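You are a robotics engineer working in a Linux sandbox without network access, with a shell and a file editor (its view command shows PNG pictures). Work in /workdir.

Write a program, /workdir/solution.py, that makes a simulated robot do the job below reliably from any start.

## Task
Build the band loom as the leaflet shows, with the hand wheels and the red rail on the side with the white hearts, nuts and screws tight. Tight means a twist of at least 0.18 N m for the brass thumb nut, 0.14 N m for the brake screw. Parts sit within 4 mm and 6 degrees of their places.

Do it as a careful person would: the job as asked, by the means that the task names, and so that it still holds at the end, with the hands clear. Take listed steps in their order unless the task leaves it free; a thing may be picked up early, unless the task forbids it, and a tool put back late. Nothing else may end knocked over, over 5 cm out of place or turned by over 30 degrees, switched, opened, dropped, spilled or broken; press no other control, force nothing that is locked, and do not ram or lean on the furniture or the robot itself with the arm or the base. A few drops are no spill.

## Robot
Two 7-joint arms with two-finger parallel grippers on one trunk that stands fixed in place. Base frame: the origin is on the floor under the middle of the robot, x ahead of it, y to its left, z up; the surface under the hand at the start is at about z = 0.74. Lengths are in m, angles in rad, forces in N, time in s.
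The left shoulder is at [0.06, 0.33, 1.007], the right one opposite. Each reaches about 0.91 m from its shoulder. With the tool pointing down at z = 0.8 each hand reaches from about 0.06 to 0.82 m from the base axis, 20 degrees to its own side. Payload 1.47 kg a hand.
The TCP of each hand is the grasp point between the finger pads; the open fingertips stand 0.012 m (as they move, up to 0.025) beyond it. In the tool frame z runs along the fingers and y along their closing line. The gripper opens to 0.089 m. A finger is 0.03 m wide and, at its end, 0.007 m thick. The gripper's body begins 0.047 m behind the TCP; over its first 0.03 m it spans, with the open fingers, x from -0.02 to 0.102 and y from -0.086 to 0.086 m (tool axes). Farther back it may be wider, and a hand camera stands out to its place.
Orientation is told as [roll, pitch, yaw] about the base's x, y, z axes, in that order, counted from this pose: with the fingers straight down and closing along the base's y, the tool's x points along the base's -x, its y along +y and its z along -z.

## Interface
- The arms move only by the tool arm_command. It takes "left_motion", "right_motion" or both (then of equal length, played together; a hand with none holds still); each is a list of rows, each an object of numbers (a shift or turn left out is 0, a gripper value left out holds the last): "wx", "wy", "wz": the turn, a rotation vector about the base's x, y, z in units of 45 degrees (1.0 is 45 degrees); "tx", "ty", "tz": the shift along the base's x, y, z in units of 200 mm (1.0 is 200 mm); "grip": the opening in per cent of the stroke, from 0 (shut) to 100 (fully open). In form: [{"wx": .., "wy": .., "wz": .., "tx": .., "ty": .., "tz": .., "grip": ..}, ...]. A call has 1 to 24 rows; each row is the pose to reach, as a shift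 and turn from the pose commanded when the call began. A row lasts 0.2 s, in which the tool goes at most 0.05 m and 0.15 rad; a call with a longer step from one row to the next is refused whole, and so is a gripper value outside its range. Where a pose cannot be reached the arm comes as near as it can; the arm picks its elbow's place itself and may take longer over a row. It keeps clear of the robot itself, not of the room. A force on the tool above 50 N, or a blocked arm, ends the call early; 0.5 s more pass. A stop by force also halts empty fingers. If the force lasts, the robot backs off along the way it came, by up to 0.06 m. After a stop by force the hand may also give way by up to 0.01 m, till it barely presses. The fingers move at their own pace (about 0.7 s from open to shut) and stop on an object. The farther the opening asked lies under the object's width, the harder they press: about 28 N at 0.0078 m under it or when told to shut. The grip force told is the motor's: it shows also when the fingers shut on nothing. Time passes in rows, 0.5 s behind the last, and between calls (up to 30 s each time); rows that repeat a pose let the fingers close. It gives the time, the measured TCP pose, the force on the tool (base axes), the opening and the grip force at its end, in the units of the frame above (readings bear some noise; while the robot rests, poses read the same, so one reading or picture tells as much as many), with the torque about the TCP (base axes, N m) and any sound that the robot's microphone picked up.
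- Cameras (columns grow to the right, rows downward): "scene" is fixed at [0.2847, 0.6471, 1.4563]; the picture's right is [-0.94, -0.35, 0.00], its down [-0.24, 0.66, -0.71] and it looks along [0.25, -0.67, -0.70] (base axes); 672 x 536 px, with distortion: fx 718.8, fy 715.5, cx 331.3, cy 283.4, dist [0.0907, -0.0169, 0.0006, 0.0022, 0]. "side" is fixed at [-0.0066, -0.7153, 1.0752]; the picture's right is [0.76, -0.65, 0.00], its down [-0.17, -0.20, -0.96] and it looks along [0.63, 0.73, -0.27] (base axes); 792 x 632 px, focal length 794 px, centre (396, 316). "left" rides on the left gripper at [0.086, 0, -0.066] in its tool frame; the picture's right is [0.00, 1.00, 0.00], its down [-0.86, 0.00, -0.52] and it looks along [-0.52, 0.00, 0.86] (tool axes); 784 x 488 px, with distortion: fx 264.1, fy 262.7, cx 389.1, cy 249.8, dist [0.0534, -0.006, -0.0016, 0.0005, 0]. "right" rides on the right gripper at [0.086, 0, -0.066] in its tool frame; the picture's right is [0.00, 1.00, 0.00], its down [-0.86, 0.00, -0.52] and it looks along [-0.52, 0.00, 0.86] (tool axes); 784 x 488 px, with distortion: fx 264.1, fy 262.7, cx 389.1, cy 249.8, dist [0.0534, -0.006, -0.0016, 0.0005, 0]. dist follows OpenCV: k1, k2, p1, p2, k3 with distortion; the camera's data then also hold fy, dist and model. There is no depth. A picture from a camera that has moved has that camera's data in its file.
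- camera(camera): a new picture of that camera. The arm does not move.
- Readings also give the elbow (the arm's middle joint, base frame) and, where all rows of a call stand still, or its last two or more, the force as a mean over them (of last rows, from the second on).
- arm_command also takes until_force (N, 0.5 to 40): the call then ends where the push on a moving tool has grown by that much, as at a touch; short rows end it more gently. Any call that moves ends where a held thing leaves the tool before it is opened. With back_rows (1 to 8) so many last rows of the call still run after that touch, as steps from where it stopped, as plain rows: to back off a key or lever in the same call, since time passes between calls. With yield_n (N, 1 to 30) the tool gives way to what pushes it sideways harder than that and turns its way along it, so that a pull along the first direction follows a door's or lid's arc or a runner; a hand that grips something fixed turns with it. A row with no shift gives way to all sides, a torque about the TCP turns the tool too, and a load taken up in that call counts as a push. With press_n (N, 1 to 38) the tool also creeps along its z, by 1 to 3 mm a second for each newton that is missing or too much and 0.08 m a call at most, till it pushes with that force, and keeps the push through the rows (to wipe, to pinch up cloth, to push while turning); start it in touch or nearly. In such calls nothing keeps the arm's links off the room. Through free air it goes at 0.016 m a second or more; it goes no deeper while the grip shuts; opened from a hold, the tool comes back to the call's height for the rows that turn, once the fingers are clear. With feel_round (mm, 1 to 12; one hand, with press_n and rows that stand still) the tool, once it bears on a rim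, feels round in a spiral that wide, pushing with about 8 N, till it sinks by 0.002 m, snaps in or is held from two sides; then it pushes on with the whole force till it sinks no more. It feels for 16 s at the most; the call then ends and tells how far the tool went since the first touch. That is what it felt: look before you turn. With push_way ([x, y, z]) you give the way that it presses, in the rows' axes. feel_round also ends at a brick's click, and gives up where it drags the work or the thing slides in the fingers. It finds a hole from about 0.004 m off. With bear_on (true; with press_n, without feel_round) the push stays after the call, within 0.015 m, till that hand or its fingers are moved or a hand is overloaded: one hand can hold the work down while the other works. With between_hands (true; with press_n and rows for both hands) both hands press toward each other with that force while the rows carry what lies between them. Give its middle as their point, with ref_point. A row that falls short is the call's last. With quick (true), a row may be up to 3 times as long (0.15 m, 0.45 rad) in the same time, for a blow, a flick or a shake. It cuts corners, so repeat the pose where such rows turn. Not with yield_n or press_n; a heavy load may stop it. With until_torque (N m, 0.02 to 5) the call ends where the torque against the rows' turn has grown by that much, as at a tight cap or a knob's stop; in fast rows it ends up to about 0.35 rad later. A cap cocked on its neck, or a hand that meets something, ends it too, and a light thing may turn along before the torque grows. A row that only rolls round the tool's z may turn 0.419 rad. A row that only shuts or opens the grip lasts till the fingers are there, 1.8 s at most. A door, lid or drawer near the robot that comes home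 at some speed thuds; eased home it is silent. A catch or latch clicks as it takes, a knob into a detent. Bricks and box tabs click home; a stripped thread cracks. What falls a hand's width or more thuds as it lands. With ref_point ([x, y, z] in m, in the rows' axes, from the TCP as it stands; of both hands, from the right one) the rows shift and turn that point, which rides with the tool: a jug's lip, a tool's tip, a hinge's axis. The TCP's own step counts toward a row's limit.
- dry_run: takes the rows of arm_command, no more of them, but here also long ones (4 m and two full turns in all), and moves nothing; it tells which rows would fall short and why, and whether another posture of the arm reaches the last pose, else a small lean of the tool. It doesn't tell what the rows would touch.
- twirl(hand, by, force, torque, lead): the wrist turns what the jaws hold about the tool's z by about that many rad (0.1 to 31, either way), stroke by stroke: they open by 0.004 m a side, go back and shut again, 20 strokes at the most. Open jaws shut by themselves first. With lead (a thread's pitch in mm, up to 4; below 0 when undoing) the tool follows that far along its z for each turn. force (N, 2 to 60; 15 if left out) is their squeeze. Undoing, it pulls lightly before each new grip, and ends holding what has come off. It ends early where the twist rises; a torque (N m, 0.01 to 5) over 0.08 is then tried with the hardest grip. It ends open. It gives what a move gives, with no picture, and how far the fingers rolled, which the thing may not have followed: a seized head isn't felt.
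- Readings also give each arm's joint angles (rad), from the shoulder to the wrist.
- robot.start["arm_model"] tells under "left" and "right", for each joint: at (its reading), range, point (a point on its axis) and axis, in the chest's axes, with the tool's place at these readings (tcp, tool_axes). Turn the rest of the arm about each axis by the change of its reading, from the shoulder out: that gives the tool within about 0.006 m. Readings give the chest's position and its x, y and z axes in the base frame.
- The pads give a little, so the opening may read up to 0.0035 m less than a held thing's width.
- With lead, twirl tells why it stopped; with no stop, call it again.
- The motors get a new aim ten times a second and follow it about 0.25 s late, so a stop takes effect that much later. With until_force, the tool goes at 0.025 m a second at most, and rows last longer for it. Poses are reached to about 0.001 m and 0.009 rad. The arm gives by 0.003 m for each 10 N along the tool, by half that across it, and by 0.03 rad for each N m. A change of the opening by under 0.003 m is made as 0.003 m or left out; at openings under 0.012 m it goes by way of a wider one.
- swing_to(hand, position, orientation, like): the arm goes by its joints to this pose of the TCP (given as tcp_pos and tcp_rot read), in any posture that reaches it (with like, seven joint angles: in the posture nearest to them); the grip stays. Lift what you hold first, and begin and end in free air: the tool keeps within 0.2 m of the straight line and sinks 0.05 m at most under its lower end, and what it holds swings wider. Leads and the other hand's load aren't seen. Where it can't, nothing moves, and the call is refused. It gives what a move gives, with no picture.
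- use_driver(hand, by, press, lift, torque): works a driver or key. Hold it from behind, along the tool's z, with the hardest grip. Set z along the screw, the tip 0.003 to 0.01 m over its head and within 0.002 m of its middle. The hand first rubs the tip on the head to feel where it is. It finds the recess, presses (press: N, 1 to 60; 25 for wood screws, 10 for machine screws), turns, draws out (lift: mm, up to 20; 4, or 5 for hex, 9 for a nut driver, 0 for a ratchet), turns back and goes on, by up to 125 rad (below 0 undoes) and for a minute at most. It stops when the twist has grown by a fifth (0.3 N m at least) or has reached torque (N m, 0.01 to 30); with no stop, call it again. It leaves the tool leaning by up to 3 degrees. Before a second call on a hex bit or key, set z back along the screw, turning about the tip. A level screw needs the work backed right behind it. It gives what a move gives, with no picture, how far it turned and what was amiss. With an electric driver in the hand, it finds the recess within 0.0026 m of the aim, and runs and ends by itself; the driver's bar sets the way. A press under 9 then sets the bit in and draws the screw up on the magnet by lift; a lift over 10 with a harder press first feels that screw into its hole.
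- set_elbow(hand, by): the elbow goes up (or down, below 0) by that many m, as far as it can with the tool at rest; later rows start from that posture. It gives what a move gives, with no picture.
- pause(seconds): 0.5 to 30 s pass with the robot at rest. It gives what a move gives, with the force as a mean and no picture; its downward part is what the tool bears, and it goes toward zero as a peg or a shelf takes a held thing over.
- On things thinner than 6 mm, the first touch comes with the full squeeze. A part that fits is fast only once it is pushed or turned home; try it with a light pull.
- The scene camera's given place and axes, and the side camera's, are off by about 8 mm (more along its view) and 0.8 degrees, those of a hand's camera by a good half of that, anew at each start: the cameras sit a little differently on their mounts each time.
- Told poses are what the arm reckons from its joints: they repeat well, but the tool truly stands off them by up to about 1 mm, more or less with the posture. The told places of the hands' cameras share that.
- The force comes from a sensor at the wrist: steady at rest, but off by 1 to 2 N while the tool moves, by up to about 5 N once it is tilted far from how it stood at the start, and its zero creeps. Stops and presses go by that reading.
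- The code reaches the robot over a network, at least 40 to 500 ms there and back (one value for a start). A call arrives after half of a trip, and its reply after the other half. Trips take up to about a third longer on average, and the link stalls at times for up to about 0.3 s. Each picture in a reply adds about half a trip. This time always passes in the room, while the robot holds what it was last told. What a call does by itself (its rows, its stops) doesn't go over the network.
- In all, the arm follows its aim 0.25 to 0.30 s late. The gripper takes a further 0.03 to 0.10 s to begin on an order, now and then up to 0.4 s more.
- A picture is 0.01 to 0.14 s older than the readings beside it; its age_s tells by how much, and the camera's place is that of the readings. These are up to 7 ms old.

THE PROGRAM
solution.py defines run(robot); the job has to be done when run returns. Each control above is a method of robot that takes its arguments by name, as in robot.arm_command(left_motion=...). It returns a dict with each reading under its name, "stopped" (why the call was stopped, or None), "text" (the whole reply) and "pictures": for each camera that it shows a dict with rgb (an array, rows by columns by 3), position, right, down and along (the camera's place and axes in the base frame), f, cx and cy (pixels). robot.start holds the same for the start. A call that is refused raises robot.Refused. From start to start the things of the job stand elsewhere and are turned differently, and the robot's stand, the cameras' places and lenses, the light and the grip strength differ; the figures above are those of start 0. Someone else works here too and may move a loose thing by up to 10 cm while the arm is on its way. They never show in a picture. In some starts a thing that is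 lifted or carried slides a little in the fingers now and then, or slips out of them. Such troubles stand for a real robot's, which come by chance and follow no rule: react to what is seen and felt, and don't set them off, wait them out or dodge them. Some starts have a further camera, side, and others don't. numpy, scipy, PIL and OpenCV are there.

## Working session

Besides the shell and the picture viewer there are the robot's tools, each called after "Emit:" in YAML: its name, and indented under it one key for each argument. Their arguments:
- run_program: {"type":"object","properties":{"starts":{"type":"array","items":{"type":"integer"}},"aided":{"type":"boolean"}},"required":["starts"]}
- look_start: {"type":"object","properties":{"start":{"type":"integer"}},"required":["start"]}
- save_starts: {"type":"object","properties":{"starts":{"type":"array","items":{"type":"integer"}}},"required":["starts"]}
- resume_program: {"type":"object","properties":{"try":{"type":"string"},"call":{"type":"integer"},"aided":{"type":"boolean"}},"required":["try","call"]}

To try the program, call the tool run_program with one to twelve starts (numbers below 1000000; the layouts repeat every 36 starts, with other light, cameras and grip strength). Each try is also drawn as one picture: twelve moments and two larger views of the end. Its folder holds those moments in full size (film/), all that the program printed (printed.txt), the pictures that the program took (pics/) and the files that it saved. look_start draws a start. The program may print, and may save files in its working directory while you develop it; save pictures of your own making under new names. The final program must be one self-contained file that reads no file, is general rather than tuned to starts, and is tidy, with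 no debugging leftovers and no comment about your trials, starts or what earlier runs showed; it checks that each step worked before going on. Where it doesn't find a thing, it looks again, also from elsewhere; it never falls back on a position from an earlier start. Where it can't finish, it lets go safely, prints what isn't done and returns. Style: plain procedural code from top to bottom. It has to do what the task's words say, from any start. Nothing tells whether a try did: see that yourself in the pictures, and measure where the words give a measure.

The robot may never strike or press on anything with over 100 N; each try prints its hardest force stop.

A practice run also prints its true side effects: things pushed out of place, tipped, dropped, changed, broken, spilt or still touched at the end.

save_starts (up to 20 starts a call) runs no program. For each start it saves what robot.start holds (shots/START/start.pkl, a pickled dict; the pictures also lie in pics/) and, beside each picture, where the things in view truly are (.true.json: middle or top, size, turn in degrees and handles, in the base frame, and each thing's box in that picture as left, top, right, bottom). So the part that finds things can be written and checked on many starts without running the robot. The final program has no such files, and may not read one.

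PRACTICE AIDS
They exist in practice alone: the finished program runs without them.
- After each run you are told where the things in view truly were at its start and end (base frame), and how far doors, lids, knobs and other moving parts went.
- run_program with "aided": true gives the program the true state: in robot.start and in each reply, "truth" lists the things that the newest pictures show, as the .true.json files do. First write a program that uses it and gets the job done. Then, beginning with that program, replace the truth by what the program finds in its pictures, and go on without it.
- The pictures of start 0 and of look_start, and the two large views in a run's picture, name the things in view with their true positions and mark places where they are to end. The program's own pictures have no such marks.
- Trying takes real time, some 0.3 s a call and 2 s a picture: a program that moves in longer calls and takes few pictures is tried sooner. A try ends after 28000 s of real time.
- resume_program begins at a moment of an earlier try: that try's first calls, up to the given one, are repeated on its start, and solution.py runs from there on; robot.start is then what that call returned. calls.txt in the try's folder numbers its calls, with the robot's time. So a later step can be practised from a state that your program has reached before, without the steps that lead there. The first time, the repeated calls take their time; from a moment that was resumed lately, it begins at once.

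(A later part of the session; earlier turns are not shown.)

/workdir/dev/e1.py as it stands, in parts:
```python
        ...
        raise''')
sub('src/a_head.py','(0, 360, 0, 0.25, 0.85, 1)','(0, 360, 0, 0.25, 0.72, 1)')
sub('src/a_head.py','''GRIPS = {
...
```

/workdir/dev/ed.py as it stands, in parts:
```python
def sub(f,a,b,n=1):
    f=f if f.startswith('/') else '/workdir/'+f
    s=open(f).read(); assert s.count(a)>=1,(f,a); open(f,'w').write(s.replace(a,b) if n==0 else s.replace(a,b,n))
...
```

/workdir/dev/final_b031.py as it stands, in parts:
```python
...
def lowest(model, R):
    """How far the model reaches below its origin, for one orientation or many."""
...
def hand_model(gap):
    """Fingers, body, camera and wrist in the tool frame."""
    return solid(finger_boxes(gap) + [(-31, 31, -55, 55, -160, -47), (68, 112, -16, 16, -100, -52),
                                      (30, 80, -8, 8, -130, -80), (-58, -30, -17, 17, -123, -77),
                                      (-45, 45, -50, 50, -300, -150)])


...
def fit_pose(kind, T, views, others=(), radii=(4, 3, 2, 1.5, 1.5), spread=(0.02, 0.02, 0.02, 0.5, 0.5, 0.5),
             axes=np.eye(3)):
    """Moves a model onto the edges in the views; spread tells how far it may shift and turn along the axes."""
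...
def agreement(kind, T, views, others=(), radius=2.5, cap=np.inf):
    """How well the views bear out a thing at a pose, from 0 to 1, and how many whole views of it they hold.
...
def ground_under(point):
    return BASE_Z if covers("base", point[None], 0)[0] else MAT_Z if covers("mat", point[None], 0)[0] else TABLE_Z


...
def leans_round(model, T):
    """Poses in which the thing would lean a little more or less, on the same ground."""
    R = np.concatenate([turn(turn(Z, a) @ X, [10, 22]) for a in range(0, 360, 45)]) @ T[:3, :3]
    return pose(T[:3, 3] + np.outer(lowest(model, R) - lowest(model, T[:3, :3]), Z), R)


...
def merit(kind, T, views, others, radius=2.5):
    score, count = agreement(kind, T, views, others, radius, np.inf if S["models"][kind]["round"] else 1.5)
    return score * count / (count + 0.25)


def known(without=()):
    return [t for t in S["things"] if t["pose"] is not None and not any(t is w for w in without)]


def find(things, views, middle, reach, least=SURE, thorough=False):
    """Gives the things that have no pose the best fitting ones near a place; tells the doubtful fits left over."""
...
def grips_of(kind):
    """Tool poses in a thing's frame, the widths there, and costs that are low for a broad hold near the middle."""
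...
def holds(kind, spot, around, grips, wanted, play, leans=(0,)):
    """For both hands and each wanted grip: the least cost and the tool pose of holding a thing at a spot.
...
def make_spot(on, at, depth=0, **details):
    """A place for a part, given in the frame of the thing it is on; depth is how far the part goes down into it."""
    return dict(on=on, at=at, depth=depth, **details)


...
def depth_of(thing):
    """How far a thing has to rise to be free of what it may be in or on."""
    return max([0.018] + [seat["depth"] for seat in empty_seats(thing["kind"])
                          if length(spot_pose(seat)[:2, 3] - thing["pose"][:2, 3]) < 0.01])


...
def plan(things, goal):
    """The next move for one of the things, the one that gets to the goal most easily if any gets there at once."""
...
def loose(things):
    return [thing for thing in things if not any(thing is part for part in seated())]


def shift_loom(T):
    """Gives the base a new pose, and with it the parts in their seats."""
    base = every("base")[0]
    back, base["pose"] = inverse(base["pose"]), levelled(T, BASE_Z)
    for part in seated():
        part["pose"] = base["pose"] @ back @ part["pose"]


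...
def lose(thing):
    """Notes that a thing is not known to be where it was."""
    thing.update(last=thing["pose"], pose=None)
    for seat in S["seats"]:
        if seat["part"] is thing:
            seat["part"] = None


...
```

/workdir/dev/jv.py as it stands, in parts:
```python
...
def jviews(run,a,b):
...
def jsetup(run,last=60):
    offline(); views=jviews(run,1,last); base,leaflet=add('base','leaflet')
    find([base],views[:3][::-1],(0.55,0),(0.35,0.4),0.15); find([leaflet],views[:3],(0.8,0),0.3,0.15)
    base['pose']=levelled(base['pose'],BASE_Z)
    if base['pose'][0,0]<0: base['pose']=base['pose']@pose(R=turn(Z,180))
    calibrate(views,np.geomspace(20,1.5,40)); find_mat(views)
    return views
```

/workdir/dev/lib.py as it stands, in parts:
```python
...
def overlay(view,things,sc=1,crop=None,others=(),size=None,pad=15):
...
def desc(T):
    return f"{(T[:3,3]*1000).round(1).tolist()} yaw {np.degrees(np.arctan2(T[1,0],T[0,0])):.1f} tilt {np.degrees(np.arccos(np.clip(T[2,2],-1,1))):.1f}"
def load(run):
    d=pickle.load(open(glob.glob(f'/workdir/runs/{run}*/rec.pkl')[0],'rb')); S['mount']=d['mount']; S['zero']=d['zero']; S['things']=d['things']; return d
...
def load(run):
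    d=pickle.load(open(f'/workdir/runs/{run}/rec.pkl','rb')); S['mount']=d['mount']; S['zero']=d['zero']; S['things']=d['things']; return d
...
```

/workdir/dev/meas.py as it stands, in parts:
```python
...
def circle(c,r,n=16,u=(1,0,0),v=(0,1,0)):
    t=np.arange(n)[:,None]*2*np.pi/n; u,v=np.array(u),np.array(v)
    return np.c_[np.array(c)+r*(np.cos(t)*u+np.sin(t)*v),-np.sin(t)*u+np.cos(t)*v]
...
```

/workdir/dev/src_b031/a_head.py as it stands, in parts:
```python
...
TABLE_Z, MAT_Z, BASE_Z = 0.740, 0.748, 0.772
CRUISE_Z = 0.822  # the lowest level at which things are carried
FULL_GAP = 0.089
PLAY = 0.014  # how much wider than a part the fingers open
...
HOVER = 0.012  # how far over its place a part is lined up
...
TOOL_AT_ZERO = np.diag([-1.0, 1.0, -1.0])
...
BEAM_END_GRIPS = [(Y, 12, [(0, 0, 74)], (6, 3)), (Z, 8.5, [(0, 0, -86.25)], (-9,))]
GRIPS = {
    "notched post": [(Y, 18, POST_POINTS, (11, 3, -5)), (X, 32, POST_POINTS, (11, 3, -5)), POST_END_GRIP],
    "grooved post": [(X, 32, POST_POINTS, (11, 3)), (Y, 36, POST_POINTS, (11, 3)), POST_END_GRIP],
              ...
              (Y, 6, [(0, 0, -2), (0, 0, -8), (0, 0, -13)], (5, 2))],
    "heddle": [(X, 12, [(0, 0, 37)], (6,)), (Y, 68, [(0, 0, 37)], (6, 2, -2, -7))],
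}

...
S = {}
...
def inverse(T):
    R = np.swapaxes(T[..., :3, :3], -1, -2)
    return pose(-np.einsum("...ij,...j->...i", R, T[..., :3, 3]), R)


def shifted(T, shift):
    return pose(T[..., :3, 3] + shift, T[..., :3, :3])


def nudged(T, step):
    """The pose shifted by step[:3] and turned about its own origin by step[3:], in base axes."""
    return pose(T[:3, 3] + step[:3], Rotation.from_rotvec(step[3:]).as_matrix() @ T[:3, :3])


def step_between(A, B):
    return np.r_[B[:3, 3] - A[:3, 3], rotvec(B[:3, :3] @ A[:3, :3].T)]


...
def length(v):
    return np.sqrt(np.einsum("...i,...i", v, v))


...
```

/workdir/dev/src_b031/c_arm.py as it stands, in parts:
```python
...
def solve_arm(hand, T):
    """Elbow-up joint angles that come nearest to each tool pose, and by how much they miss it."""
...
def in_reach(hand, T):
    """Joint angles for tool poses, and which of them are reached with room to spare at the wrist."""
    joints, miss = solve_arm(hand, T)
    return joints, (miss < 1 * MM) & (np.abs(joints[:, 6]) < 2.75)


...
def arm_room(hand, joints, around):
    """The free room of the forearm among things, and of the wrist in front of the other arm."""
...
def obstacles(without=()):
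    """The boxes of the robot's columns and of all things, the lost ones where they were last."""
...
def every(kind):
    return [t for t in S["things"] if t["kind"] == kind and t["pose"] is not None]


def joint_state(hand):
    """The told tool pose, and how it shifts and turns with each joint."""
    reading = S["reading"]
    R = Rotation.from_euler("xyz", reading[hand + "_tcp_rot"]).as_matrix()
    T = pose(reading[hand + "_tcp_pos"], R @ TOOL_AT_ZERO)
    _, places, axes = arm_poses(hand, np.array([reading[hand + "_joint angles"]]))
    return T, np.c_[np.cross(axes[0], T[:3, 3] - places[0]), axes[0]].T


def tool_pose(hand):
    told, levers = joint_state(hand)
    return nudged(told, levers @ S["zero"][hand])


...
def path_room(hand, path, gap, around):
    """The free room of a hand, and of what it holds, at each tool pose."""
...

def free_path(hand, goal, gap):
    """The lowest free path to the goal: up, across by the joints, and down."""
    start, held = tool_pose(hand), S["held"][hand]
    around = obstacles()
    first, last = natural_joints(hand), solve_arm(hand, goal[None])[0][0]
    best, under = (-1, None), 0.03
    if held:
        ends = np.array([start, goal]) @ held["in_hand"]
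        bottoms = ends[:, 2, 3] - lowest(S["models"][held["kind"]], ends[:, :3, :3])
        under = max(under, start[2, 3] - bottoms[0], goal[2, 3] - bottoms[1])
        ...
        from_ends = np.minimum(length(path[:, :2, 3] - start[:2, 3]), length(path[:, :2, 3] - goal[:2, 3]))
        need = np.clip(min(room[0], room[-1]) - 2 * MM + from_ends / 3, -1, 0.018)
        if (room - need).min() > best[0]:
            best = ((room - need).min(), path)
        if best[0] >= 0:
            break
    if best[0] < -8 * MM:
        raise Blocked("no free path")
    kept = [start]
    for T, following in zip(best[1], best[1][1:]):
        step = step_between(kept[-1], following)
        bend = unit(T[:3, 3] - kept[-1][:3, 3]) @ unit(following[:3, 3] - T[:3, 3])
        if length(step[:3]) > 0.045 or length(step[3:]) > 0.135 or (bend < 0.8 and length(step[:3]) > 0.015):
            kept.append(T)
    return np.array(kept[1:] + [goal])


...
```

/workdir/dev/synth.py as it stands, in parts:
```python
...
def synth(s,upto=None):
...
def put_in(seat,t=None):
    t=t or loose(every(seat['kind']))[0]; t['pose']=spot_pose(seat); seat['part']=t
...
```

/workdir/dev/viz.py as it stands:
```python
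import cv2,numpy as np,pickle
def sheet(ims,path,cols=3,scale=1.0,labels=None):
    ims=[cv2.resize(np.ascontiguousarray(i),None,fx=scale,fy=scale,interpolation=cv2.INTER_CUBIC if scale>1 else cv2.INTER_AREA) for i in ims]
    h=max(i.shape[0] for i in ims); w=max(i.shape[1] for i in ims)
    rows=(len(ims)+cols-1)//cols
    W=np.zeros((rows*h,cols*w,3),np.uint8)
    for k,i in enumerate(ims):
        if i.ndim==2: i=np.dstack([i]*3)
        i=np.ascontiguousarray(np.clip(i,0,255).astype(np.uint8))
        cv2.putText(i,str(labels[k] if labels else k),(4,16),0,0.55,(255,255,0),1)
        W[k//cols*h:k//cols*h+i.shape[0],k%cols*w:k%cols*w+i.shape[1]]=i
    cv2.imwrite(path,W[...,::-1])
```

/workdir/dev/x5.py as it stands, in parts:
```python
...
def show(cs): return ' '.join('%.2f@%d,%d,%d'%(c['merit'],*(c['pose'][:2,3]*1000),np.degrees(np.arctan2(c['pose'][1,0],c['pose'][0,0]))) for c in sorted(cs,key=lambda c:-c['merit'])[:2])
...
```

```bash
cd /workdir; python3 - <<'EOF'
import glob,json
for j in sorted(glob.glob('runs/031_start2051/pics/*.json'),key=lambda f:int(f.split('/')[-1].split('_')[0])):
    k=int(j.split('/')[-1].split('_')[0])
    if 255<=k<=335:
        c=json.load(open(j)); print(j.split('/')[-1], [round(x,3) for x in c['position']], [round(x,2) for x in c['along']])
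EOF
awk '$1>=250 && $1<=292' runs/031_start2051/calls.txt | tr '\n' ';'
```

```text
262_left.json [0.442, -0.149, 0.972] [-0.0, 0.52, -0.85]
265_right.json [0.63, 0.012, 0.905] [0.08, -0.51, -0.85]
271_right.json [0.578, 0.066, 0.969] [0.0, -0.52, -0.86]
280_right.json [0.575, 0.066, 0.976] [0.01, -0.51, -0.86]
284_left.json [0.385, -0.004, 0.895] [-0.37, 0.37, -0.86]
291_left.json [0.579, -0.106, 0.965] [-0.01, 0.52, -0.85]
303_left.json [0.577, -0.11, 0.983] [-0.01, 0.52, -0.85]
305_left.json [0.605, 0.224, 0.896] [-0.5, 0.13, -0.86]
312_left.json [0.44, -0.107, 0.966] [0.0, 0.52, -0.86]
319_left.json [0.44, -0.107, 0.984] [0.0, 0.52, -0.86]
322_left.json [0.525, 0.411, 0.897] [-0.5, -0.13, -0.86]
330_left.json [0.537, 0.363, 0.957] [-0.57, -0.01, -0.82]
332_left.json [0.472, 0.245, 0.934] [0.0, 0.76, -0.65]
334_left.json [0.37, 0.304, 0.933] [0.71, 0.24, -0.67]
250 597.3 s arm_command;251 598.3 s arm_command;252 600.1 s arm_command;253 603.2 s arm_command;254 603.3 s camera;255 605.2 s arm_command;256 608.9 s arm_command;257 610.4 s arm_command;258 611.6 s arm_command;259 613.3 s arm_command;260 614.5 s arm_command;261 619.1 s arm_command;262 620.4 s arm_command;263 621.5 s arm_command;264 622.6 s arm_command;265 624.0 s arm_command;266 624.1 s camera;267 628.3 s arm_command;268 628.4 s camera;269 629.5 s arm_command;270 632.1 s arm_command;271 633.4 s arm_command;272 635.2 s arm_command;273 638.9 s arm_command;274 639.0 s camera;275 640.8 s arm_command;276 645.5 s arm_command;277 648.9 s arm_command;278 650.0 s arm_command;279 651.1 s arm_command;280 652.5 s arm_command;281 652.6 s camera;282 659.0 s arm_command;283 660.0 s arm_command;284 660.1 s camera;285 661.2 s arm_command;286 663.9 s arm_command;287 664.9 s arm_command;288 666.7 s arm_command;289 668.2 s arm_command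;290 669.5 s arm_command;291 669.6 s camera;292 673.8 s arm_command;
```

```bash
cd /workdir; cat > solution.py <<'EOF'
import numpy as np
def run(robot):
    s=robot.start
    for k in ("time","left_tcp_pos","left_tcp_rot","left_finger_gap","stopped"): print(k,s.get(k))
    for i in range(8):
        r=robot.camera(camera="scene")
        print(r.get("time"),[(t["name"],t["centre"],t.get("tilt")) for t in r.get("truth",[]) if "nut" in t["name"]])
        robot.pause(seconds=0.5)
EOF
python3 - <<'EOF'
import cv2,numpy as np
ims=[cv2.resize(cv2.imread(f'/workdir/runs/031_start2051/pics/{k}_left.png'),(588,366)) for k in (322,330,332,334)]
cv2.imwrite('/workdir/pics/a.png',np.vstack([np.hstack(ims[:2]),np.hstack(ims[2:])]))
EOF
```

```text
(no output)
```

Emit:
resume_program:
  try: "031_start2051"
  call: 289
  aided: true

```text
start 2051: the program ran to its end; ended at 678 s after 16 calls; force stops 0; side effects: loom nut1 on the floor; picture: runs/032_start2051/film.png
truly, at the start (base frame, m): notched post middle [0.767, 0.285, 0.774], turned 135.0 degrees; notched post middle [0.564, 0.287, 0.782], turned 176.0 degrees; notched post middle [0.649, 0.13, 0.782], turned 39.0 degrees; notched post middle [0.721, 0.234, 0.774], turned -140.0 degrees; grooved post middle [0.482, 0.321, 0.782], turned 29.0 degrees; wooden washer middle [0.326, 0.057, 0.752], turned -143.0 degrees; grooved post middle [0.713, 0.305, 0.774], turned 97.0 degrees; wooden washer middle [0.524, 0.246, 0.752], turned 46.0 degrees; warp beam middle [0.512, -0.245, 0.77], turned -90.0 degrees; cloth beam middle [0.512, -0.315, 0.77], turned -90.0 degrees; brake rail middle [0.365, -0.02, 0.757], turned -90.0 degrees; plain rail middle [0.644, -0.073, 0.757], turned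 99.0 degrees; rigid heddle middle [0.56, -0.405, 0.796], turned -90.0 degrees; brass thumb nut middle [0.538, 0.403, 0.755], turned 56.0 degrees; brass thumb nut middle [0.443, 0.389, 0.755], turned 87.0 degrees; brake screw middle [0.448, -0.445, 0.761], turned -137.0 degrees
truly, at the end (base frame, m): notched post middle [0.442, 0.09, 0.79], turned 90.0 degrees; notched post middle [0.578, -0.13, 0.79], turned 90.0 degrees; notched post middle [0.442, -0.13, 0.79], turned 90.0 degrees; notched post middle [0.578, 0.09, 0.79], turned -90.0 degrees; grooved post middle [0.569, -0.02, 0.79], turned -90.0 degrees; wooden washer middle [0.578, -0.021, 0.84], turned 170.0 degrees; grooved post middle [0.451, -0.02, 0.79], turned 90.0 degrees; wooden washer middle [0.442, -0.021, 0.84], turned -29.0 degrees; warp beam middle [0.502, 0.09, 0.81], turned -90.0 degrees; cloth beam middle [0.502, -0.13, 0.81], turned -90.0 degrees; brake rail middle [0.443, -0.02, 0.827], turned -90.0 degrees; plain rail middle [0.578, -0.02, 0.827], turned 90.0 degrees; rigid heddle middle [0.56, -0.405, 0.796], turned -90.0 degrees; brass thumb nut middle [0.538, 0.403, 0.755], turned 56.0 degrees; brass thumb nut middle [-0.03, 0.369, 0.013], turned -157.0 degrees; brake screw middle [0.45, -0.447, 0.761], turned -48.0 degrees
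time 668.2
left_tcp_pos [0.4723, 0.3618, 0.9188]
left_tcp_rot [-0.005, -0.003, -2.96]
left_finger_gap 0.0
stopped stopped in row 5 (left hand): the held thing left the tool; the commanded pose is now the measured one
None [('brass thumb nut', [0.538, 0.403, 0.755], 0), ('brass thumb nut', [0.351, 0.402, 0.015], 69)]
None [('brass thumb nut', [0.538, 0.403, 0.755], 0), ('brass thumb nut', [-0.033, 0.368, 0.013], 90)]
None [('brass thumb nut', [0.538, 0.403, 0.755], 0), ('brass thumb nut', [-0.03, 0.369, 0.013], 90)]
None [('brass thumb nut', [0.538, 0.403, 0.755], 0), ('brass thumb nut', [-0.03, 0.369, 0.013], 90)]
None [('brass thumb nut', [0.538, 0.403, 0.755], 0), ('brass thumb nut', [-0.03, 0.369, 0.013], 90)]
None [('brass thumb nut', [0.538, 0.403, 0.755], 0), ('brass thumb nut', [-0.03, 0.369, 0.013], 90)]
None [('brass thumb nut', [0.538, 0.403, 0.755], 0), ('brass thumb nut', [-0.03, 0.369, 0.013], 90)]
None [('brass thumb nut', [0.538, 0.403, 0.755], 0), ('brass thumb nut', [-0.03, 0.369, 0.013], 90)]
```

View /workdir/pics/a.png

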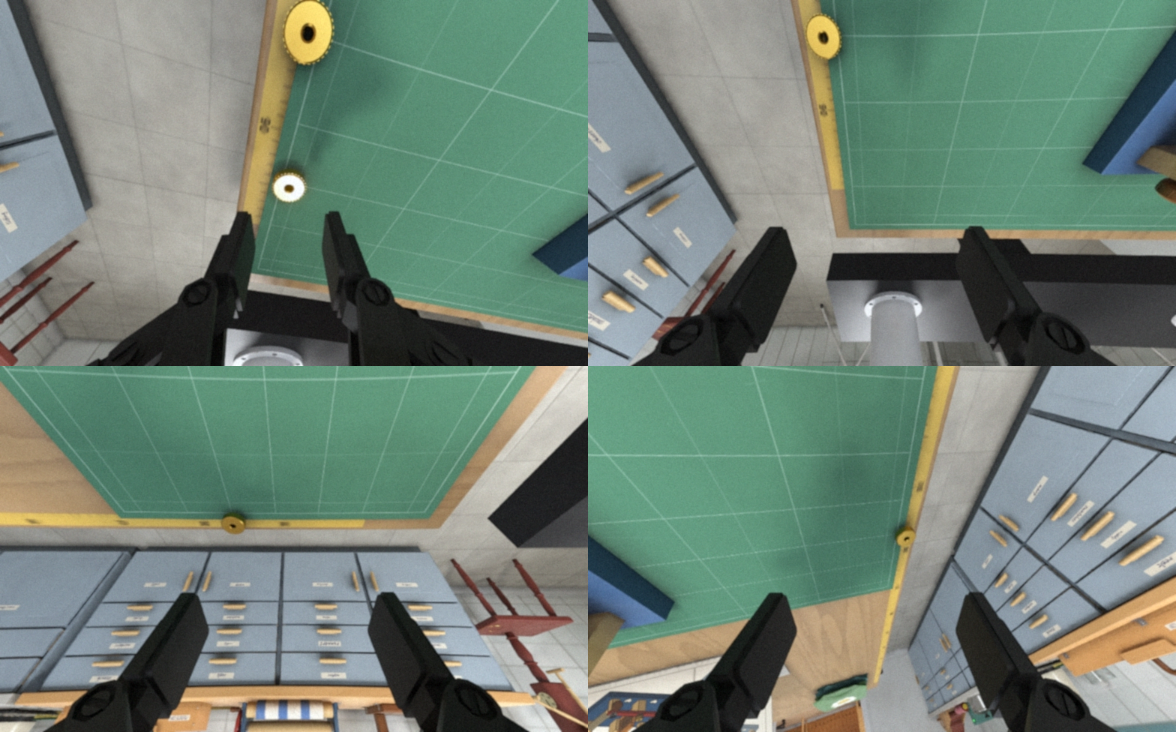

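```bash
cd /workdir; cat dev/top.py dev/synth.py dev/whole.py dev/ed.py; ls runs | grep -v drops | cut -d_ -f1 | uniq -c | tr '\n' ' '; ls runs/025*/ | grep -c pkl; du -sh runs; df -h . | tail -1
```

```text
"""top view of a state: top.py run call ..."""
import sys; sys.path.insert(0,'/workdir/dev')
from synth import *
def restore(run,call):
    S.update(pickle.load(open(f'/workdir/runs/{run}/state{call}.pkl','rb')))
def top():
    im=np.full((620,1100,3),235,np.uint8)
    px=lambda p:np.c_[550-p[:,1]*1000+30,(0.9-p[:,0])*1000].astype(np.int32)
    for t in sorted(known(),key=lambda t:t['pose'][2,3]-(t['kind']=='mat')):
        col={'mat':(60,120,70),'base':(90,110,170),'red rail':(200,50,40),'blue rail':(40,60,200),'leaflet':(255,255,255)}.get(t['kind'],(200,170,110))
        for box in S['models'][t['kind']]['hulls']:
            h=cv2.convexHull(px(apply(t['pose'],list(itertools.product(*box.T)))))
            cv2.fillConvexPoly(im,h,col); cv2.polylines(im,[h],True,(0,0,0))
    return im
if __name__=='__main__':
    offline(); ims=[]
    for run,call in zip(sys.argv[1::2],sys.argv[2::2]):
        restore(run,call); ims.append(top())
    cv2.imwrite('pics/a.png',np.vstack(ims)[:,:,::-1])
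"""a state from the true places of a layout"""
import sys,copy; sys.path.insert(0,'/workdir/dev')
import lib
from lib import *
lib.log=lambda *a:None
def synth(s,upto=None):
    offline(s); T=true_list(s)
    st=pickle.load(open('/workdir/runs/018_start131/state54.pkl','rb'))
    th=st['things']; w=[t for t in T if t['kind']=='warp beam'][0]; w0=[t for t in true_list(23) if t['kind']=='warp beam'][0]
    d=(np.array(w['centre'])-w0['centre'])*[1,1,0]
    for t in th: t['pose']=shifted(t['pose'],d)
    for kind in ('notched post','grooved post','red rail','blue rail','washer','nut'):
        for t,q in zip([t for t in th if t['kind']==kind],[q for q in T if q['kind']==kind]):
            R=turn(Z,q['yaw'])
            if 'post' in kind and q['tilt']>30:
                thick=q['foot_top_z'][1]-q['foot_top_z'][0]
                if abs(thick-0.032)<0.001: R=turn(Z,-8)@turn(Y,90)
                else: R=R@turn(X,90); R=R if R[0,2]>0 else turn(Z,q['yaw'])@turn(X,-90)
            if 'rail' in kind and q['tilt']>0:
                R=min([R@turn(Y,a*q['tilt']) for a in(-1,1)],key=lambda R:R[0,0]*R[2,0])
            t['pose']=pose(q['centre'],R)
    S['things']=th; S['seats']=seats()
    for seat in S['seats']:
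        if seat['kind']==upto: break
        if upto: put_in(seat)
def put_in(seat,t=None):
    t=t or loose(every(seat['kind']))[0]; t['pose']=spot_pose(seat); seat['part']=t
def show(way):
    g=way['grip']; f=lambda T:np.round(np.degrees(Rotation.from_matrix(T[:3,:3]@TOOL_AT_ZERO).as_euler('xyz'))).tolist()
    return f"{way['cost']:.1f} {way['hand']} {'final' if 'kind' in way['spot'] else 'stop'} grip {(g[:3,3]*1000).round().tolist()} w{way['width']*1000:.0f} take {f(way['take'])} put {f(way['put'])}"
if __name__=='__main__':
    for s in map(int,sys.argv[1:]):
        synth(s,'red rail'); out=[]
        for seat in S['seats'][8:10]:
            t0=time.time(); way=plan(every(seat['kind']),seat); out.append(f"{seat['kind']} {show(way)} {time.time()-t0:.0f}s"); put_in(seat)
        print(s,*out,sep=' | ',flush=True)
import sys; sys.path.insert(0,'/workdir/dev')
import lib,rec
def run(robot): rec.guarded(lib.run,robot)
def sub(f,a,b,n=1):
    f=f if f.startswith('/') else '/workdir/'+f
    s=open(f).read(); assert s.count(a)>=1,(f,a); open(f,'w').write(s.replace(a,b) if n==0 else s.replace(a,b,n))
def put(f,name,text):
    """replace a whole top-level function"""
    import re
    f='/workdir/'+f; s=open(f).read(); m=re.search(r'^def '+name+r'\(.*?(?=^def |^# ---|\Z)',s,re.S|re.M); assert m,name
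    end=m.end()==len(s)
    open(f,'w').write((s[:m.start()]+(text.strip('\n')+('\n' if end else '\n\n\n') if text else '')+s[m.end():]).rstrip('\n')+'\n')
      1 003       1 004       1 005       1 006       2 007      10 008       1 009       1 010       1 011      11 012       1 013       2 014       1 015       4 016       1 017      11 018       1 019      11 020      11 021       1 022       1 023       1 024      11 025      10 026      11 027      11 028       2 029       1 030      11 031       1 032 278
5.4G	runs
/dev/vda        252G  7.2G   74G   9% /
```

```bash
cd /workdir; python3 - <<'EOF'
import sys; sys.path.insert(0,'dev')
from ed import *
sub('src/a_head.py','CRUISE_Z = 0.822  # the lowest level at which things are carried\n',
 'CRUISE_Z, SKIM_Z = 0.822, 0.780  # the levels that clear a loose post on end, and any other loose part\n')
sub('src/c_arm.py','''def free_path(hand, goal, gap):
''','''def sagged(hand, path, gap, around):
    """A path lowered as far as it stays free, so that a part that slips has not far to fall."""
    held, drops = S["held"][hand], np.arange(0, 0.2, 0.01)
    tools = shifted(path, -np.outer(drops[1:], Z)[:, None]).reshape(-1, 4, 4)
    bottoms = [T[:, 2, 3] - lowest(model, T[:, :3, :3])
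               for model, T in ((hand_model(gap), tools), (S["models"][held["kind"]], tools @ held["in_hand"]))]
    free = np.min(bottoms, 0) > (CRUISE_Z if loose(every("notched post") + every("grooved post")) else SKIM_Z)
    if not free.any():
        return path
    joints, reached = in_reach(hand, tools[free])
    room = np.minimum(path_room(hand, tools[free], gap, around), arm_room(hand, joints, around))
    free[free] = reached & (room > 0.025)
    least = path[:, 2, 3] - drops[free.reshape(-1, len(path)).cumprod(0).sum(0)]
    least[[0, -1]] = path[[0, -1], 2, 3]
    ramps = (least - length(path[:, None, :2, 3] - path[:, :2, 3])).max(1)
    return shifted(path, np.outer(np.minimum(ramps - path[:, 2, 3], 0), Z))


def free_path(hand, goal, gap):
''')
sub('src/c_arm.py','''    kept = [start]
    for T, following in zip(best[1], best[1][1:]):
''','''    kept, path = [start], sagged(hand, best[1], gap, around) if held else best[1]
    for T, following in zip(path, path[1:]):
''')
EOF
cat > dev/y1.py <<'EOF'
"""carrying paths of a whole layout, drawn from the side"""
import sys; sys.path.insert(0,'/workdir/dev')
from top import *
def be_at(hand,T):
    j=solve_arm(hand,T[None])[0][0]; r=dict(S['reading']); S['reading']=r
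    r[hand+'_tcp_pos']=T[:3,3].tolist(); r[hand+'_tcp_rot']=Rotation.from_matrix(T[:3,:3]@TOOL_AT_ZERO).as_euler('xyz').tolist(); r[hand+'_joint angles']=j.tolist()
if __name__=='__main__':
  tiles=[]
  for s in map(int,sys.argv[1:]):
    synth(s)
    for seat in S['seats']:
        for hop in range(4):
            way=plan(loose(every(seat['kind'])),seat)
            if way['cost']>99: print('no plan',seat['kind']); break
            h,thing,spot=way['hand'],way['thing'],way['spot']; d=depth_of(thing)
            be_at(h,shifted(way['take'],Z*(d+HOVER))); thing.update(last=thing['pose'],pose=None,in_hand=inverse(way['grip']),width=way['width']); S['held'][h]=thing
            goal=shifted(way['put'],Z*(spot['depth']+HOVER)); im=np.full((200,300,3),255,np.uint8); sg=lib.sagged
            for col,f in (((150,150,150),lambda h,p,g,a:p),((0,0,255),sg)):
                lib.sagged=f; t=time.time(); P=np.concatenate([[tool_pose(h)],free_path(h,goal,way['width'])]); dt=time.time()-t
                L=P@thing['in_hand']; b=L[:,2,3]-lowest(S['models'][thing['kind']],L[:,:3,:3]); w=np.r_[0,np.cumsum(length(np.diff(P[:,:2,3],axis=0)))]
                px=np.c_[10+w*500,190-(b-0.748)*700].astype(np.int32); cv2.polylines(im,[px],False,col); [cv2.circle(im,tuple(map(int,q)),2,col) for q in px]
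                dense=np.array([nudged(A,step_between(A,B)*k/5) for A,B in zip(P,P[1:]) for k in range(5)]); room=path_room(h,dense,way['width'],obstacles())
                far=np.minimum(length(dense[:,:2,3]-P[0,:2,3]),length(dense[:,:2,3]-P[-1,:2,3]))>0.05
                txt=f"{room[far].min()*1000:.0f}mm" if far.any() else '-'
                cv2.putText(im,f"{len(P)} {txt} {dt:.1f}s",(170,14 if f is not sg else 28),0,0.4,col)
            cv2.line(im,(0,190),(300,190),(0,120,0)); cv2.putText(im,f"{s} {seat['kind']} {h[0]}",(4,14),0,0.4,(0,0,0)); tiles.append(im)
            S['held'][h]=None; thing['pose']=way['put']@thing['in_hand']
            if spot is seat: put_in(seat,thing); break
  tiles+=[tiles[0]*0]*(-len(tiles)%5)
  cv2.imwrite('pics/a.png',np.vstack([np.hstack(tiles[i:i+5]) for i in range(0,len(tiles),5)]))
EOF
time python3 dev/y1.py 0
```

```text
real	0m45.144s
user	0m43.618s
sys	0m0.539s
```

View /workdir/pics/a.png

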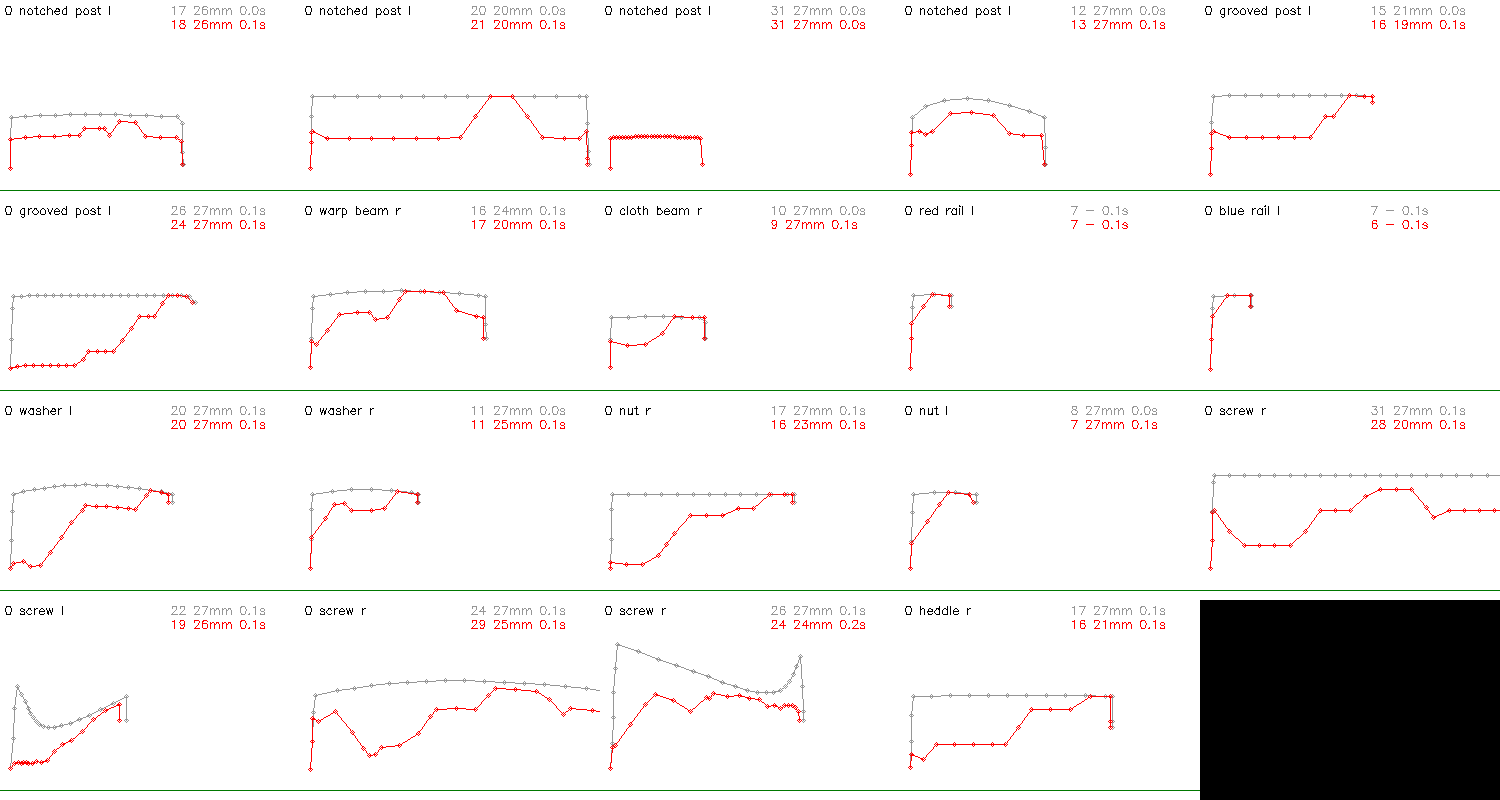

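```bash
cd /workdir; python3 - <<'EOF'
import sys; sys.path.insert(0,'dev')
from ed import *
sub('src/a_head.py','''    "heddle": [(X, 12, [(0, 0, 37)], (6,)), (Y, 68, [(0, 0, 37)], (6, 2, -2, -7))],
''','''    "heddle": [(X, 12, [(0, 0, 37)], (6,)), (Y, 68, [(0, 0, 37)], (6, 2, -2, -7)), (X, 5.4, FRAME_POINTS, (6,))],
''')
sub('src/a_head.py','''GRIPS = {
''','''FRAME_POINTS = [(0, y, z) for y in (-41, 41) for z in (-37, -8, 21)] + [(0, 0, -38)]
GRIPS = {
''')
EOF
cat > dev/y2.py <<'EOF'
"""3022: the leaning heddle, from the try's own pictures"""
import sys; sys.path.insert(0,'/workdir/dev')
from top import *
from jv import *
synth(34,'heddle')
for q in S['seats']: q['tight']=q['kind']!='heddle' or True
print(desc(every('base')[0]['pose']))
h=every('heddle')[0]; seat=S['seats'][-1]
g=grips_of('heddle'); print({round(w*1000,1):(int((g['widths']==w).sum()),g['costs'][g['widths']==w].min().round(2)) for w in np.unique(g['widths'])})
print('normal',show(plan([h],seat)))
keep=S['things']; seats_=S['seats']
jsetup('031_start3022'); mount=S['mount']; views=jviews('031_start3022',571,577)
b=every('base')[0]['pose']; print(desc(b))
S['things']=keep; S['seats']=seats_; shift_loom(b); lose(h)
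find([h],views,np.array([0.653,-0.2,0.79]),0.03,0.4,True); print(desc(h['pose']),h['merit'],h['pose'][2,:3])
pickle.dump({k:v for k,v in S.items() if k not in('robot','models')},open('/workdir/runs/drops/stateheddle3022_0.pkl','wb'))
print(show(plan([h],seat)))
costs,tools=holds('heddle',make_spot(h,np.eye(4),0.018),obstacles([h]),g,g['centred'],PLAY/2)
for k in range(2):
    for i in np.argsort(costs[k])[:6]: print(k,costs[k,i].round(2),g['widths'][i],(g['tools'][i,:3,3]*1000).round(),tools[k,i,:3,2].round(2))
EOF
time python3 dev/y2.py
```

```text
[559.6, -70.4, 772.0] yaw -0.1 tilt 0.0
{np.float64(5.4): (146, np.float64(0.47)), np.float64(12.0): (28, np.float64(0.47)), np.float64(68.0): (42, np.float64(0.47))}
normal 1.7 right final grip [-0.0, 0.0, 56.0] w12 take [0.0, 0.0, 180.0] put [0.0, 0.0, 180.0]
[559.9, -70.3, 772.0] yaw 0.1 tilt 0.0
[653.5, -200.4, 797.9] yaw 172.0 tilt 91.1 0.41374509296721373 [-0.2081  0.9779 -0.0189]
inf left final grip [-0.0, 18.0, 32.0] w12 take [12.0, 14.0, -95.0] put [180.0, 75.0, 0.0]
0 0.81 0.0054 [  0. -57. -28.] [ 0.1  -0.54 -0.84]
0 0.81 0.0054 [ -0.  57. -28.] [ 0.1  -0.54 -0.84]
0 1.52 0.0054 [ -0.  54. -24.] [ 0.04 -0.73 -0.68]
0 1.52 0.0054 [  0. -54. -24.] [ 0.04 -0.73 -0.68]
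0 inf 0.012 [-0. 18. 42.] [ 0.16 -0.3  -0.94]
0 inf 0.012 [-0. 16. 46.] [ 0.1  -0.54 -0.84]
1 0.4 0.0054 [ -0.  60. -37.] [ 0.2  -0.05 -0.98]
1 0.4 0.0054 [  0. -60. -37.] [ 0.2  -0.05 -0.98]
1 0.4 0.0054 [ -0.  19. -38.] [ 0.2  -0.05 -0.98]
1 0.4 0.0054 [  0. -19. -38.] [ 0.2  -0.05 -0.98]
1 0.45 0.0054 [ -0.  60. -37.] [ 0.2  -0.05 -0.98]
1 0.45 0.0054 [  0. -60. -37.] [ 0.2  -0.05 -0.98]
real	0m10.279s
user	0m9.985s
sys	0m0.419s
```

```bash
cd /workdir; cat >> dev/y2.py <<'EOF'
ims=[overlay(v,[h],crop=h,others=known(),size=480) for v in views]
print([np.round(agreement('heddle',h['pose'],[v],known([h])),2) for v in views])
cv2.imwrite('pics/a.png',np.hstack([cv2.copyMakeBorder(i,0,480-i.shape[0]+2,0,4,0) [:480] for i in ims])[:,:,::-1])
EOF
python3 dev/y2.py | tail -1
```

```text
[array([0.57, 1.  ]), array([0.15, 0.08]), array([0.56, 1.  ]), array([0.37, 1.  ])]
```

View /workdir/pics/a.png

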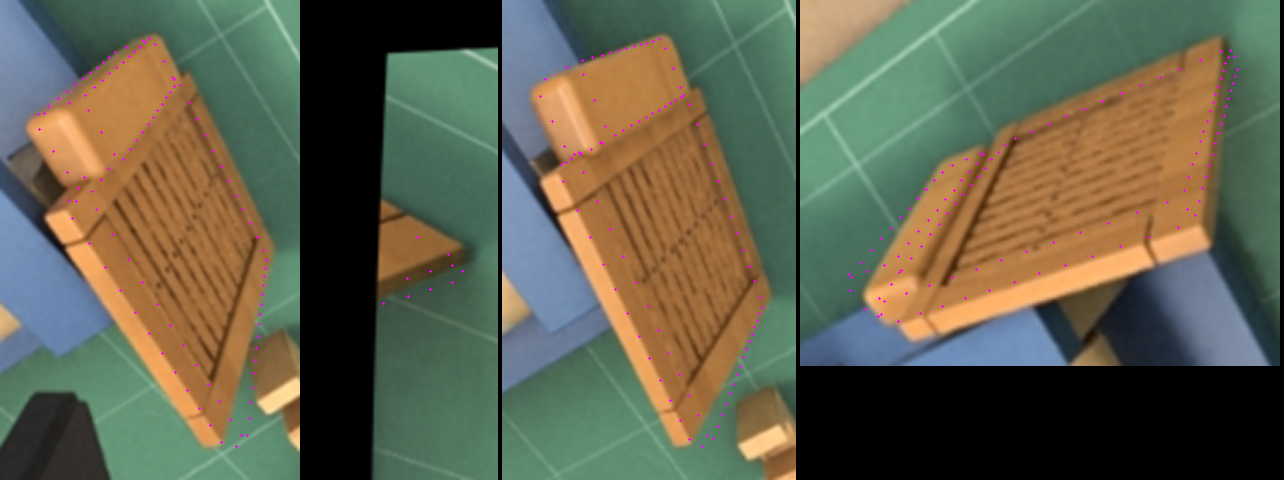

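```bash
cd /workdir; cat >> dev/y2.py <<'EOF'
rng=np.random.default_rng(0); T0=h['pose']; oth=known([h]); res=[]
for i in range(150):
    T=nudged(T0,rng.normal(0,1,6)*[0.004,0.004,0.004,0.1,0.1,0.1]); T=fit_pose('heddle',T,views,oth,(6,4,3,2,1.5)); res.append((merit('heddle',T,views,oth),T))
res.sort(key=lambda r:-r[0])
for s,T in res[:14]: print(round(s,2),desc(T),T[2,:3].round(2),round((T[2,3]-lowest(S['models']['heddle'],T[:3,:3]))*1000,1))
h['pose']=res[0][1]
ims=[overlay(v,[h],crop=h,others=known(),size=480) for v in views]
cv2.imwrite('pics/a.png',np.hstack([cv2.copyMakeBorder(i,0,480-i.shape[0]+2,0,4,0) [:480] for i in ims])[:,:,::-1])
EOF
time python3 dev/y2.py | tail -14
```

```text
0.69 [652.7, -200.1, 795.2] yaw 171.5 tilt 90.1 [-0.32  0.95 -0.  ] 748.7
0.67 [652.5, -200.4, 794.4] yaw 171.8 tilt 90.8 [-0.32  0.95 -0.01] 747.6
0.64 [652.6, -200.6, 795.6] yaw 172.0 tilt 90.1 [-0.32  0.95 -0.  ] 749.1
0.61 [652.6, -200.0, 794.7] yaw 172.3 tilt 91.3 [-0.32  0.95 -0.02] 747.7
0.47 [649.5, -199.6, 794.3] yaw 176.2 tilt 91.0 [-0.31  0.95 -0.02] 747.3
0.46 [655.2, -200.4, 796.3] yaw 171.8 tilt 89.8 [-0.26  0.97  0.  ] 749.1
0.44 [652.6, -202.1, 796.9] yaw 169.8 tilt 85.7 [-0.31  0.95  0.08] 747.2
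0.44 [652.5, -200.0, 798.0] yaw 171.3 tilt 89.7 [-0.18  0.98  0.01] 750.1
0.41 [654.1, -200.7, 795.9] yaw 173.8 tilt 90.7 [-0.28  0.96 -0.01] 748.7
0.41 [652.9, -204.0, 799.1] yaw 175.5 tilt 97.2 [-0.3   0.94 -0.13] 749.3
0.41 [653.3, -203.6, 800.8] yaw 175.4 tilt 97.5 [-0.3   0.94 -0.13] 750.8
0.41 [652.0, -202.8, 791.8] yaw 172.8 tilt 93.8 [-0.22  0.97 -0.07] 742.6
0.4 [650.8, -201.3, 792.1] yaw 174.0 tilt 92.6 [-0.31  0.95 -0.04] 744.3
0.4 [652.9, -202.1, 795.8] yaw 169.6 tilt 87.2 [-0.22  0.97  0.05] 746.2
real	0m15.231s
user	0m15.104s
sys	0m0.431s
```

View /workdir/pics/a.png

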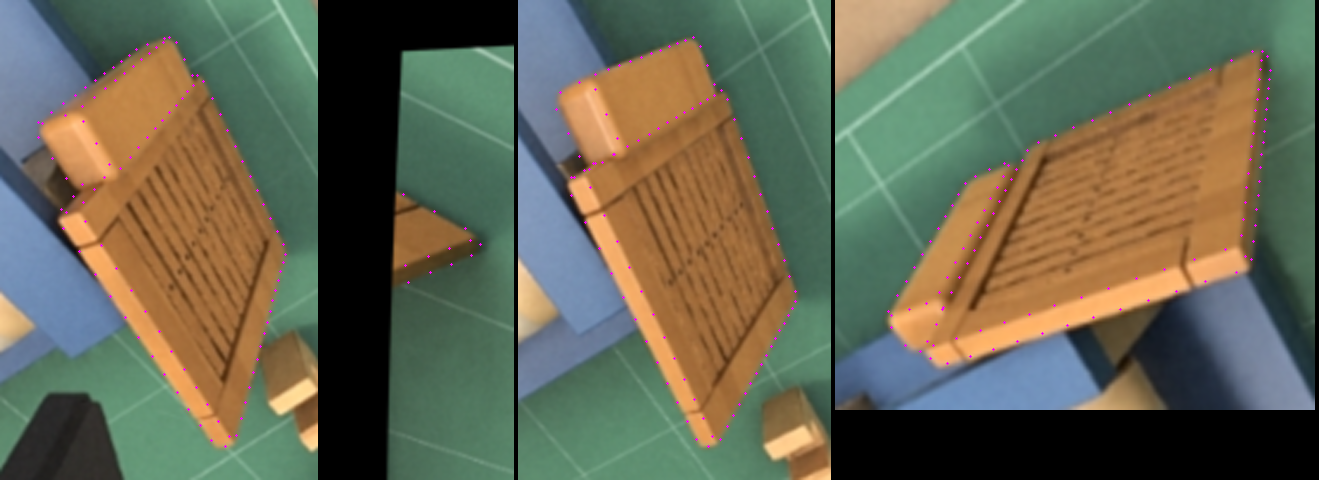

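```bash
cd /workdir; head -30 dev/x4.py; echo ------; head -30 dev/x5.py
```

```text
from jv import *
import viz
run=sys.argv[1]
offline(); views=jviews(run,1,70); print([ (v['k'],v['hand'][0]) for v in views])
base,leaflet=add('base','leaflet')
find([base],views[:3][::-1],(0.55,0),(0.35,0.4),0.15)
cs=candidates('leaflet',views[:3],(0.8,0),0.3,False,3)
print([(round(float(c['merit']),2),desc(c['pose'])) for c in cs])
find([leaflet],views[:3],(0.8,0),0.3,0.15)
print([(t['kind'],desc(t['pose']),round(t['merit'],2)) for t in known()])
base['pose']=levelled(base['pose'],BASE_Z)
calibrate(views,np.geomspace(20,1.5,40))
leaflet["pose"] = fit_pose("leaflet", leaflet["pose"], views, known([leaflet]), (8, 6, 4, 3))
print(desc(leaflet['pose']),agreement('leaflet',leaflet['pose'],views))
sheet([overlay(v,known(),1.2) for v in views[:3]+views[11:14]],'/workdir/pics/a.png',cols=2,scale=0.75)
------
from jv import *
def show(cs): return ' '.join('%.2f@%d,%d,%d'%(c['merit'],*(c['pose'][:2,3]*1000),np.degrees(np.arctan2(c['pose'][1,0],c['pose'][0,0]))) for c in sorted(cs,key=lambda c:-c['merit'])[:2])
for run in sys.argv[1:]:
    offline(); views=jviews(run,1,75)[:21]
    base,leaflet=add('base','leaflet')
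    find([base],views[:3][::-1],(0.55,0),(0.35,0.4),0.15)
    if base['pose'] is None: print(run,'no base'); continue
    m=base['merit']; a=candidates('leaflet',views[:3],(0.8,0),0.3,False,3)
    base['pose']=levelled(base['pose'],BASE_Z)
    calibrate(views[:3],np.geomspace(20,1.5,40)); g=agreement('base',base['pose'],views[:3])[0]
    b=candidates('leaflet',views[:3],(0.8,0),0.3,False,3)
    calibrate(views,np.geomspace(20,1.5,40))
    c=candidates('leaflet',views,(0.8,0),0.3,False,3)
    d=[]
    for x in a+c:
        T=fit_pose('leaflet',x['pose'],views,known(),(8,6,4,3)); d.append(dict(pose=T,merit=merit('leaflet',T,views,known())))
    best=max(d,key=lambda x:x['merit']); d=[best]+[x for x in d if length(x['pose'][:3,3]-best['pose'][:3,3])>0.025]
    print(run[4:],'base %.2f>%.2f'%(m,g),'|',show(a),'|',show(b),'|',show(c),'|',show(d),flush=True)
```

```bash
cd /workdir; python3 - <<'EOF'
s=open('dev/y2.py').read()
s=s[:s.index('pickle.dump')]+'''
T0=h['pose']; oth=known([h]); model=S['models']['heddle']
for sp,sr,radii,ground in ((0.002,0.1,(6,4,3,2,1.5),1),(0.002,0.1,(3,3,2,1.5),1),(0.001,0.1,(4,3,2,1.5),1),(0.002,0.15,(6,4,3,2,1.5),1),(0.002,0.1,(9,6,4,3,2,1.5),1),(0.002,0.06,(6,4,3,2,1.5),1)):
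    rng=np.random.default_rng(0); res=[]; t=time.time()
    for i in range(100):
        T=nudged(T0,rng.normal(0,1,6)*np.repeat([sp,sr],3)); T[2,3]=ground_under(T[:3,3])+lowest(model,T[:3,:3]); T=fit_pose('heddle',T,views,oth,radii); res.append(merit('heddle',T,views,oth))
    print(sp,sr,radii,(np.array(res)>0.58).sum(),(np.array(res)>0.45).sum(),round(time.time()-t,1))
L=leans_round(model,T0); print([round(merit('heddle',fit_pose('heddle',T,views,oth,(6,4,3,2,1.5)),views,oth),2) for T in L])
'''
open('dev/y3.py','w').write(s)
EOF
python3 dev/y3.py | tail -7
```

```text
0.002 0.1 (6, 4, 3, 2, 1.5) 6 13 3.8
0.002 0.1 (3, 3, 2, 1.5) 1 4 3.0
0.001 0.1 (4, 3, 2, 1.5) 5 9 3.1
0.002 0.15 (6, 4, 3, 2, 1.5) 2 6 3.8
0.002 0.1 (9, 6, 4, 3, 2, 1.5) 11 20 4.1
0.002 0.06 (6, 4, 3, 2, 1.5) 8 21 3.7
[np.float64(0.29), np.float64(0.2), np.float64(0.3), np.float64(0.22), np.float64(0.32), np.float64(0.23), np.float64(0.29), np.float64(0.2), np.float64(0.24), np.float64(0.13), np.float64(0.52), np.float64(0.18), np.float64(0.69), np.float64(0.2), np.float64(0.3), np.float64(0.12)]
```

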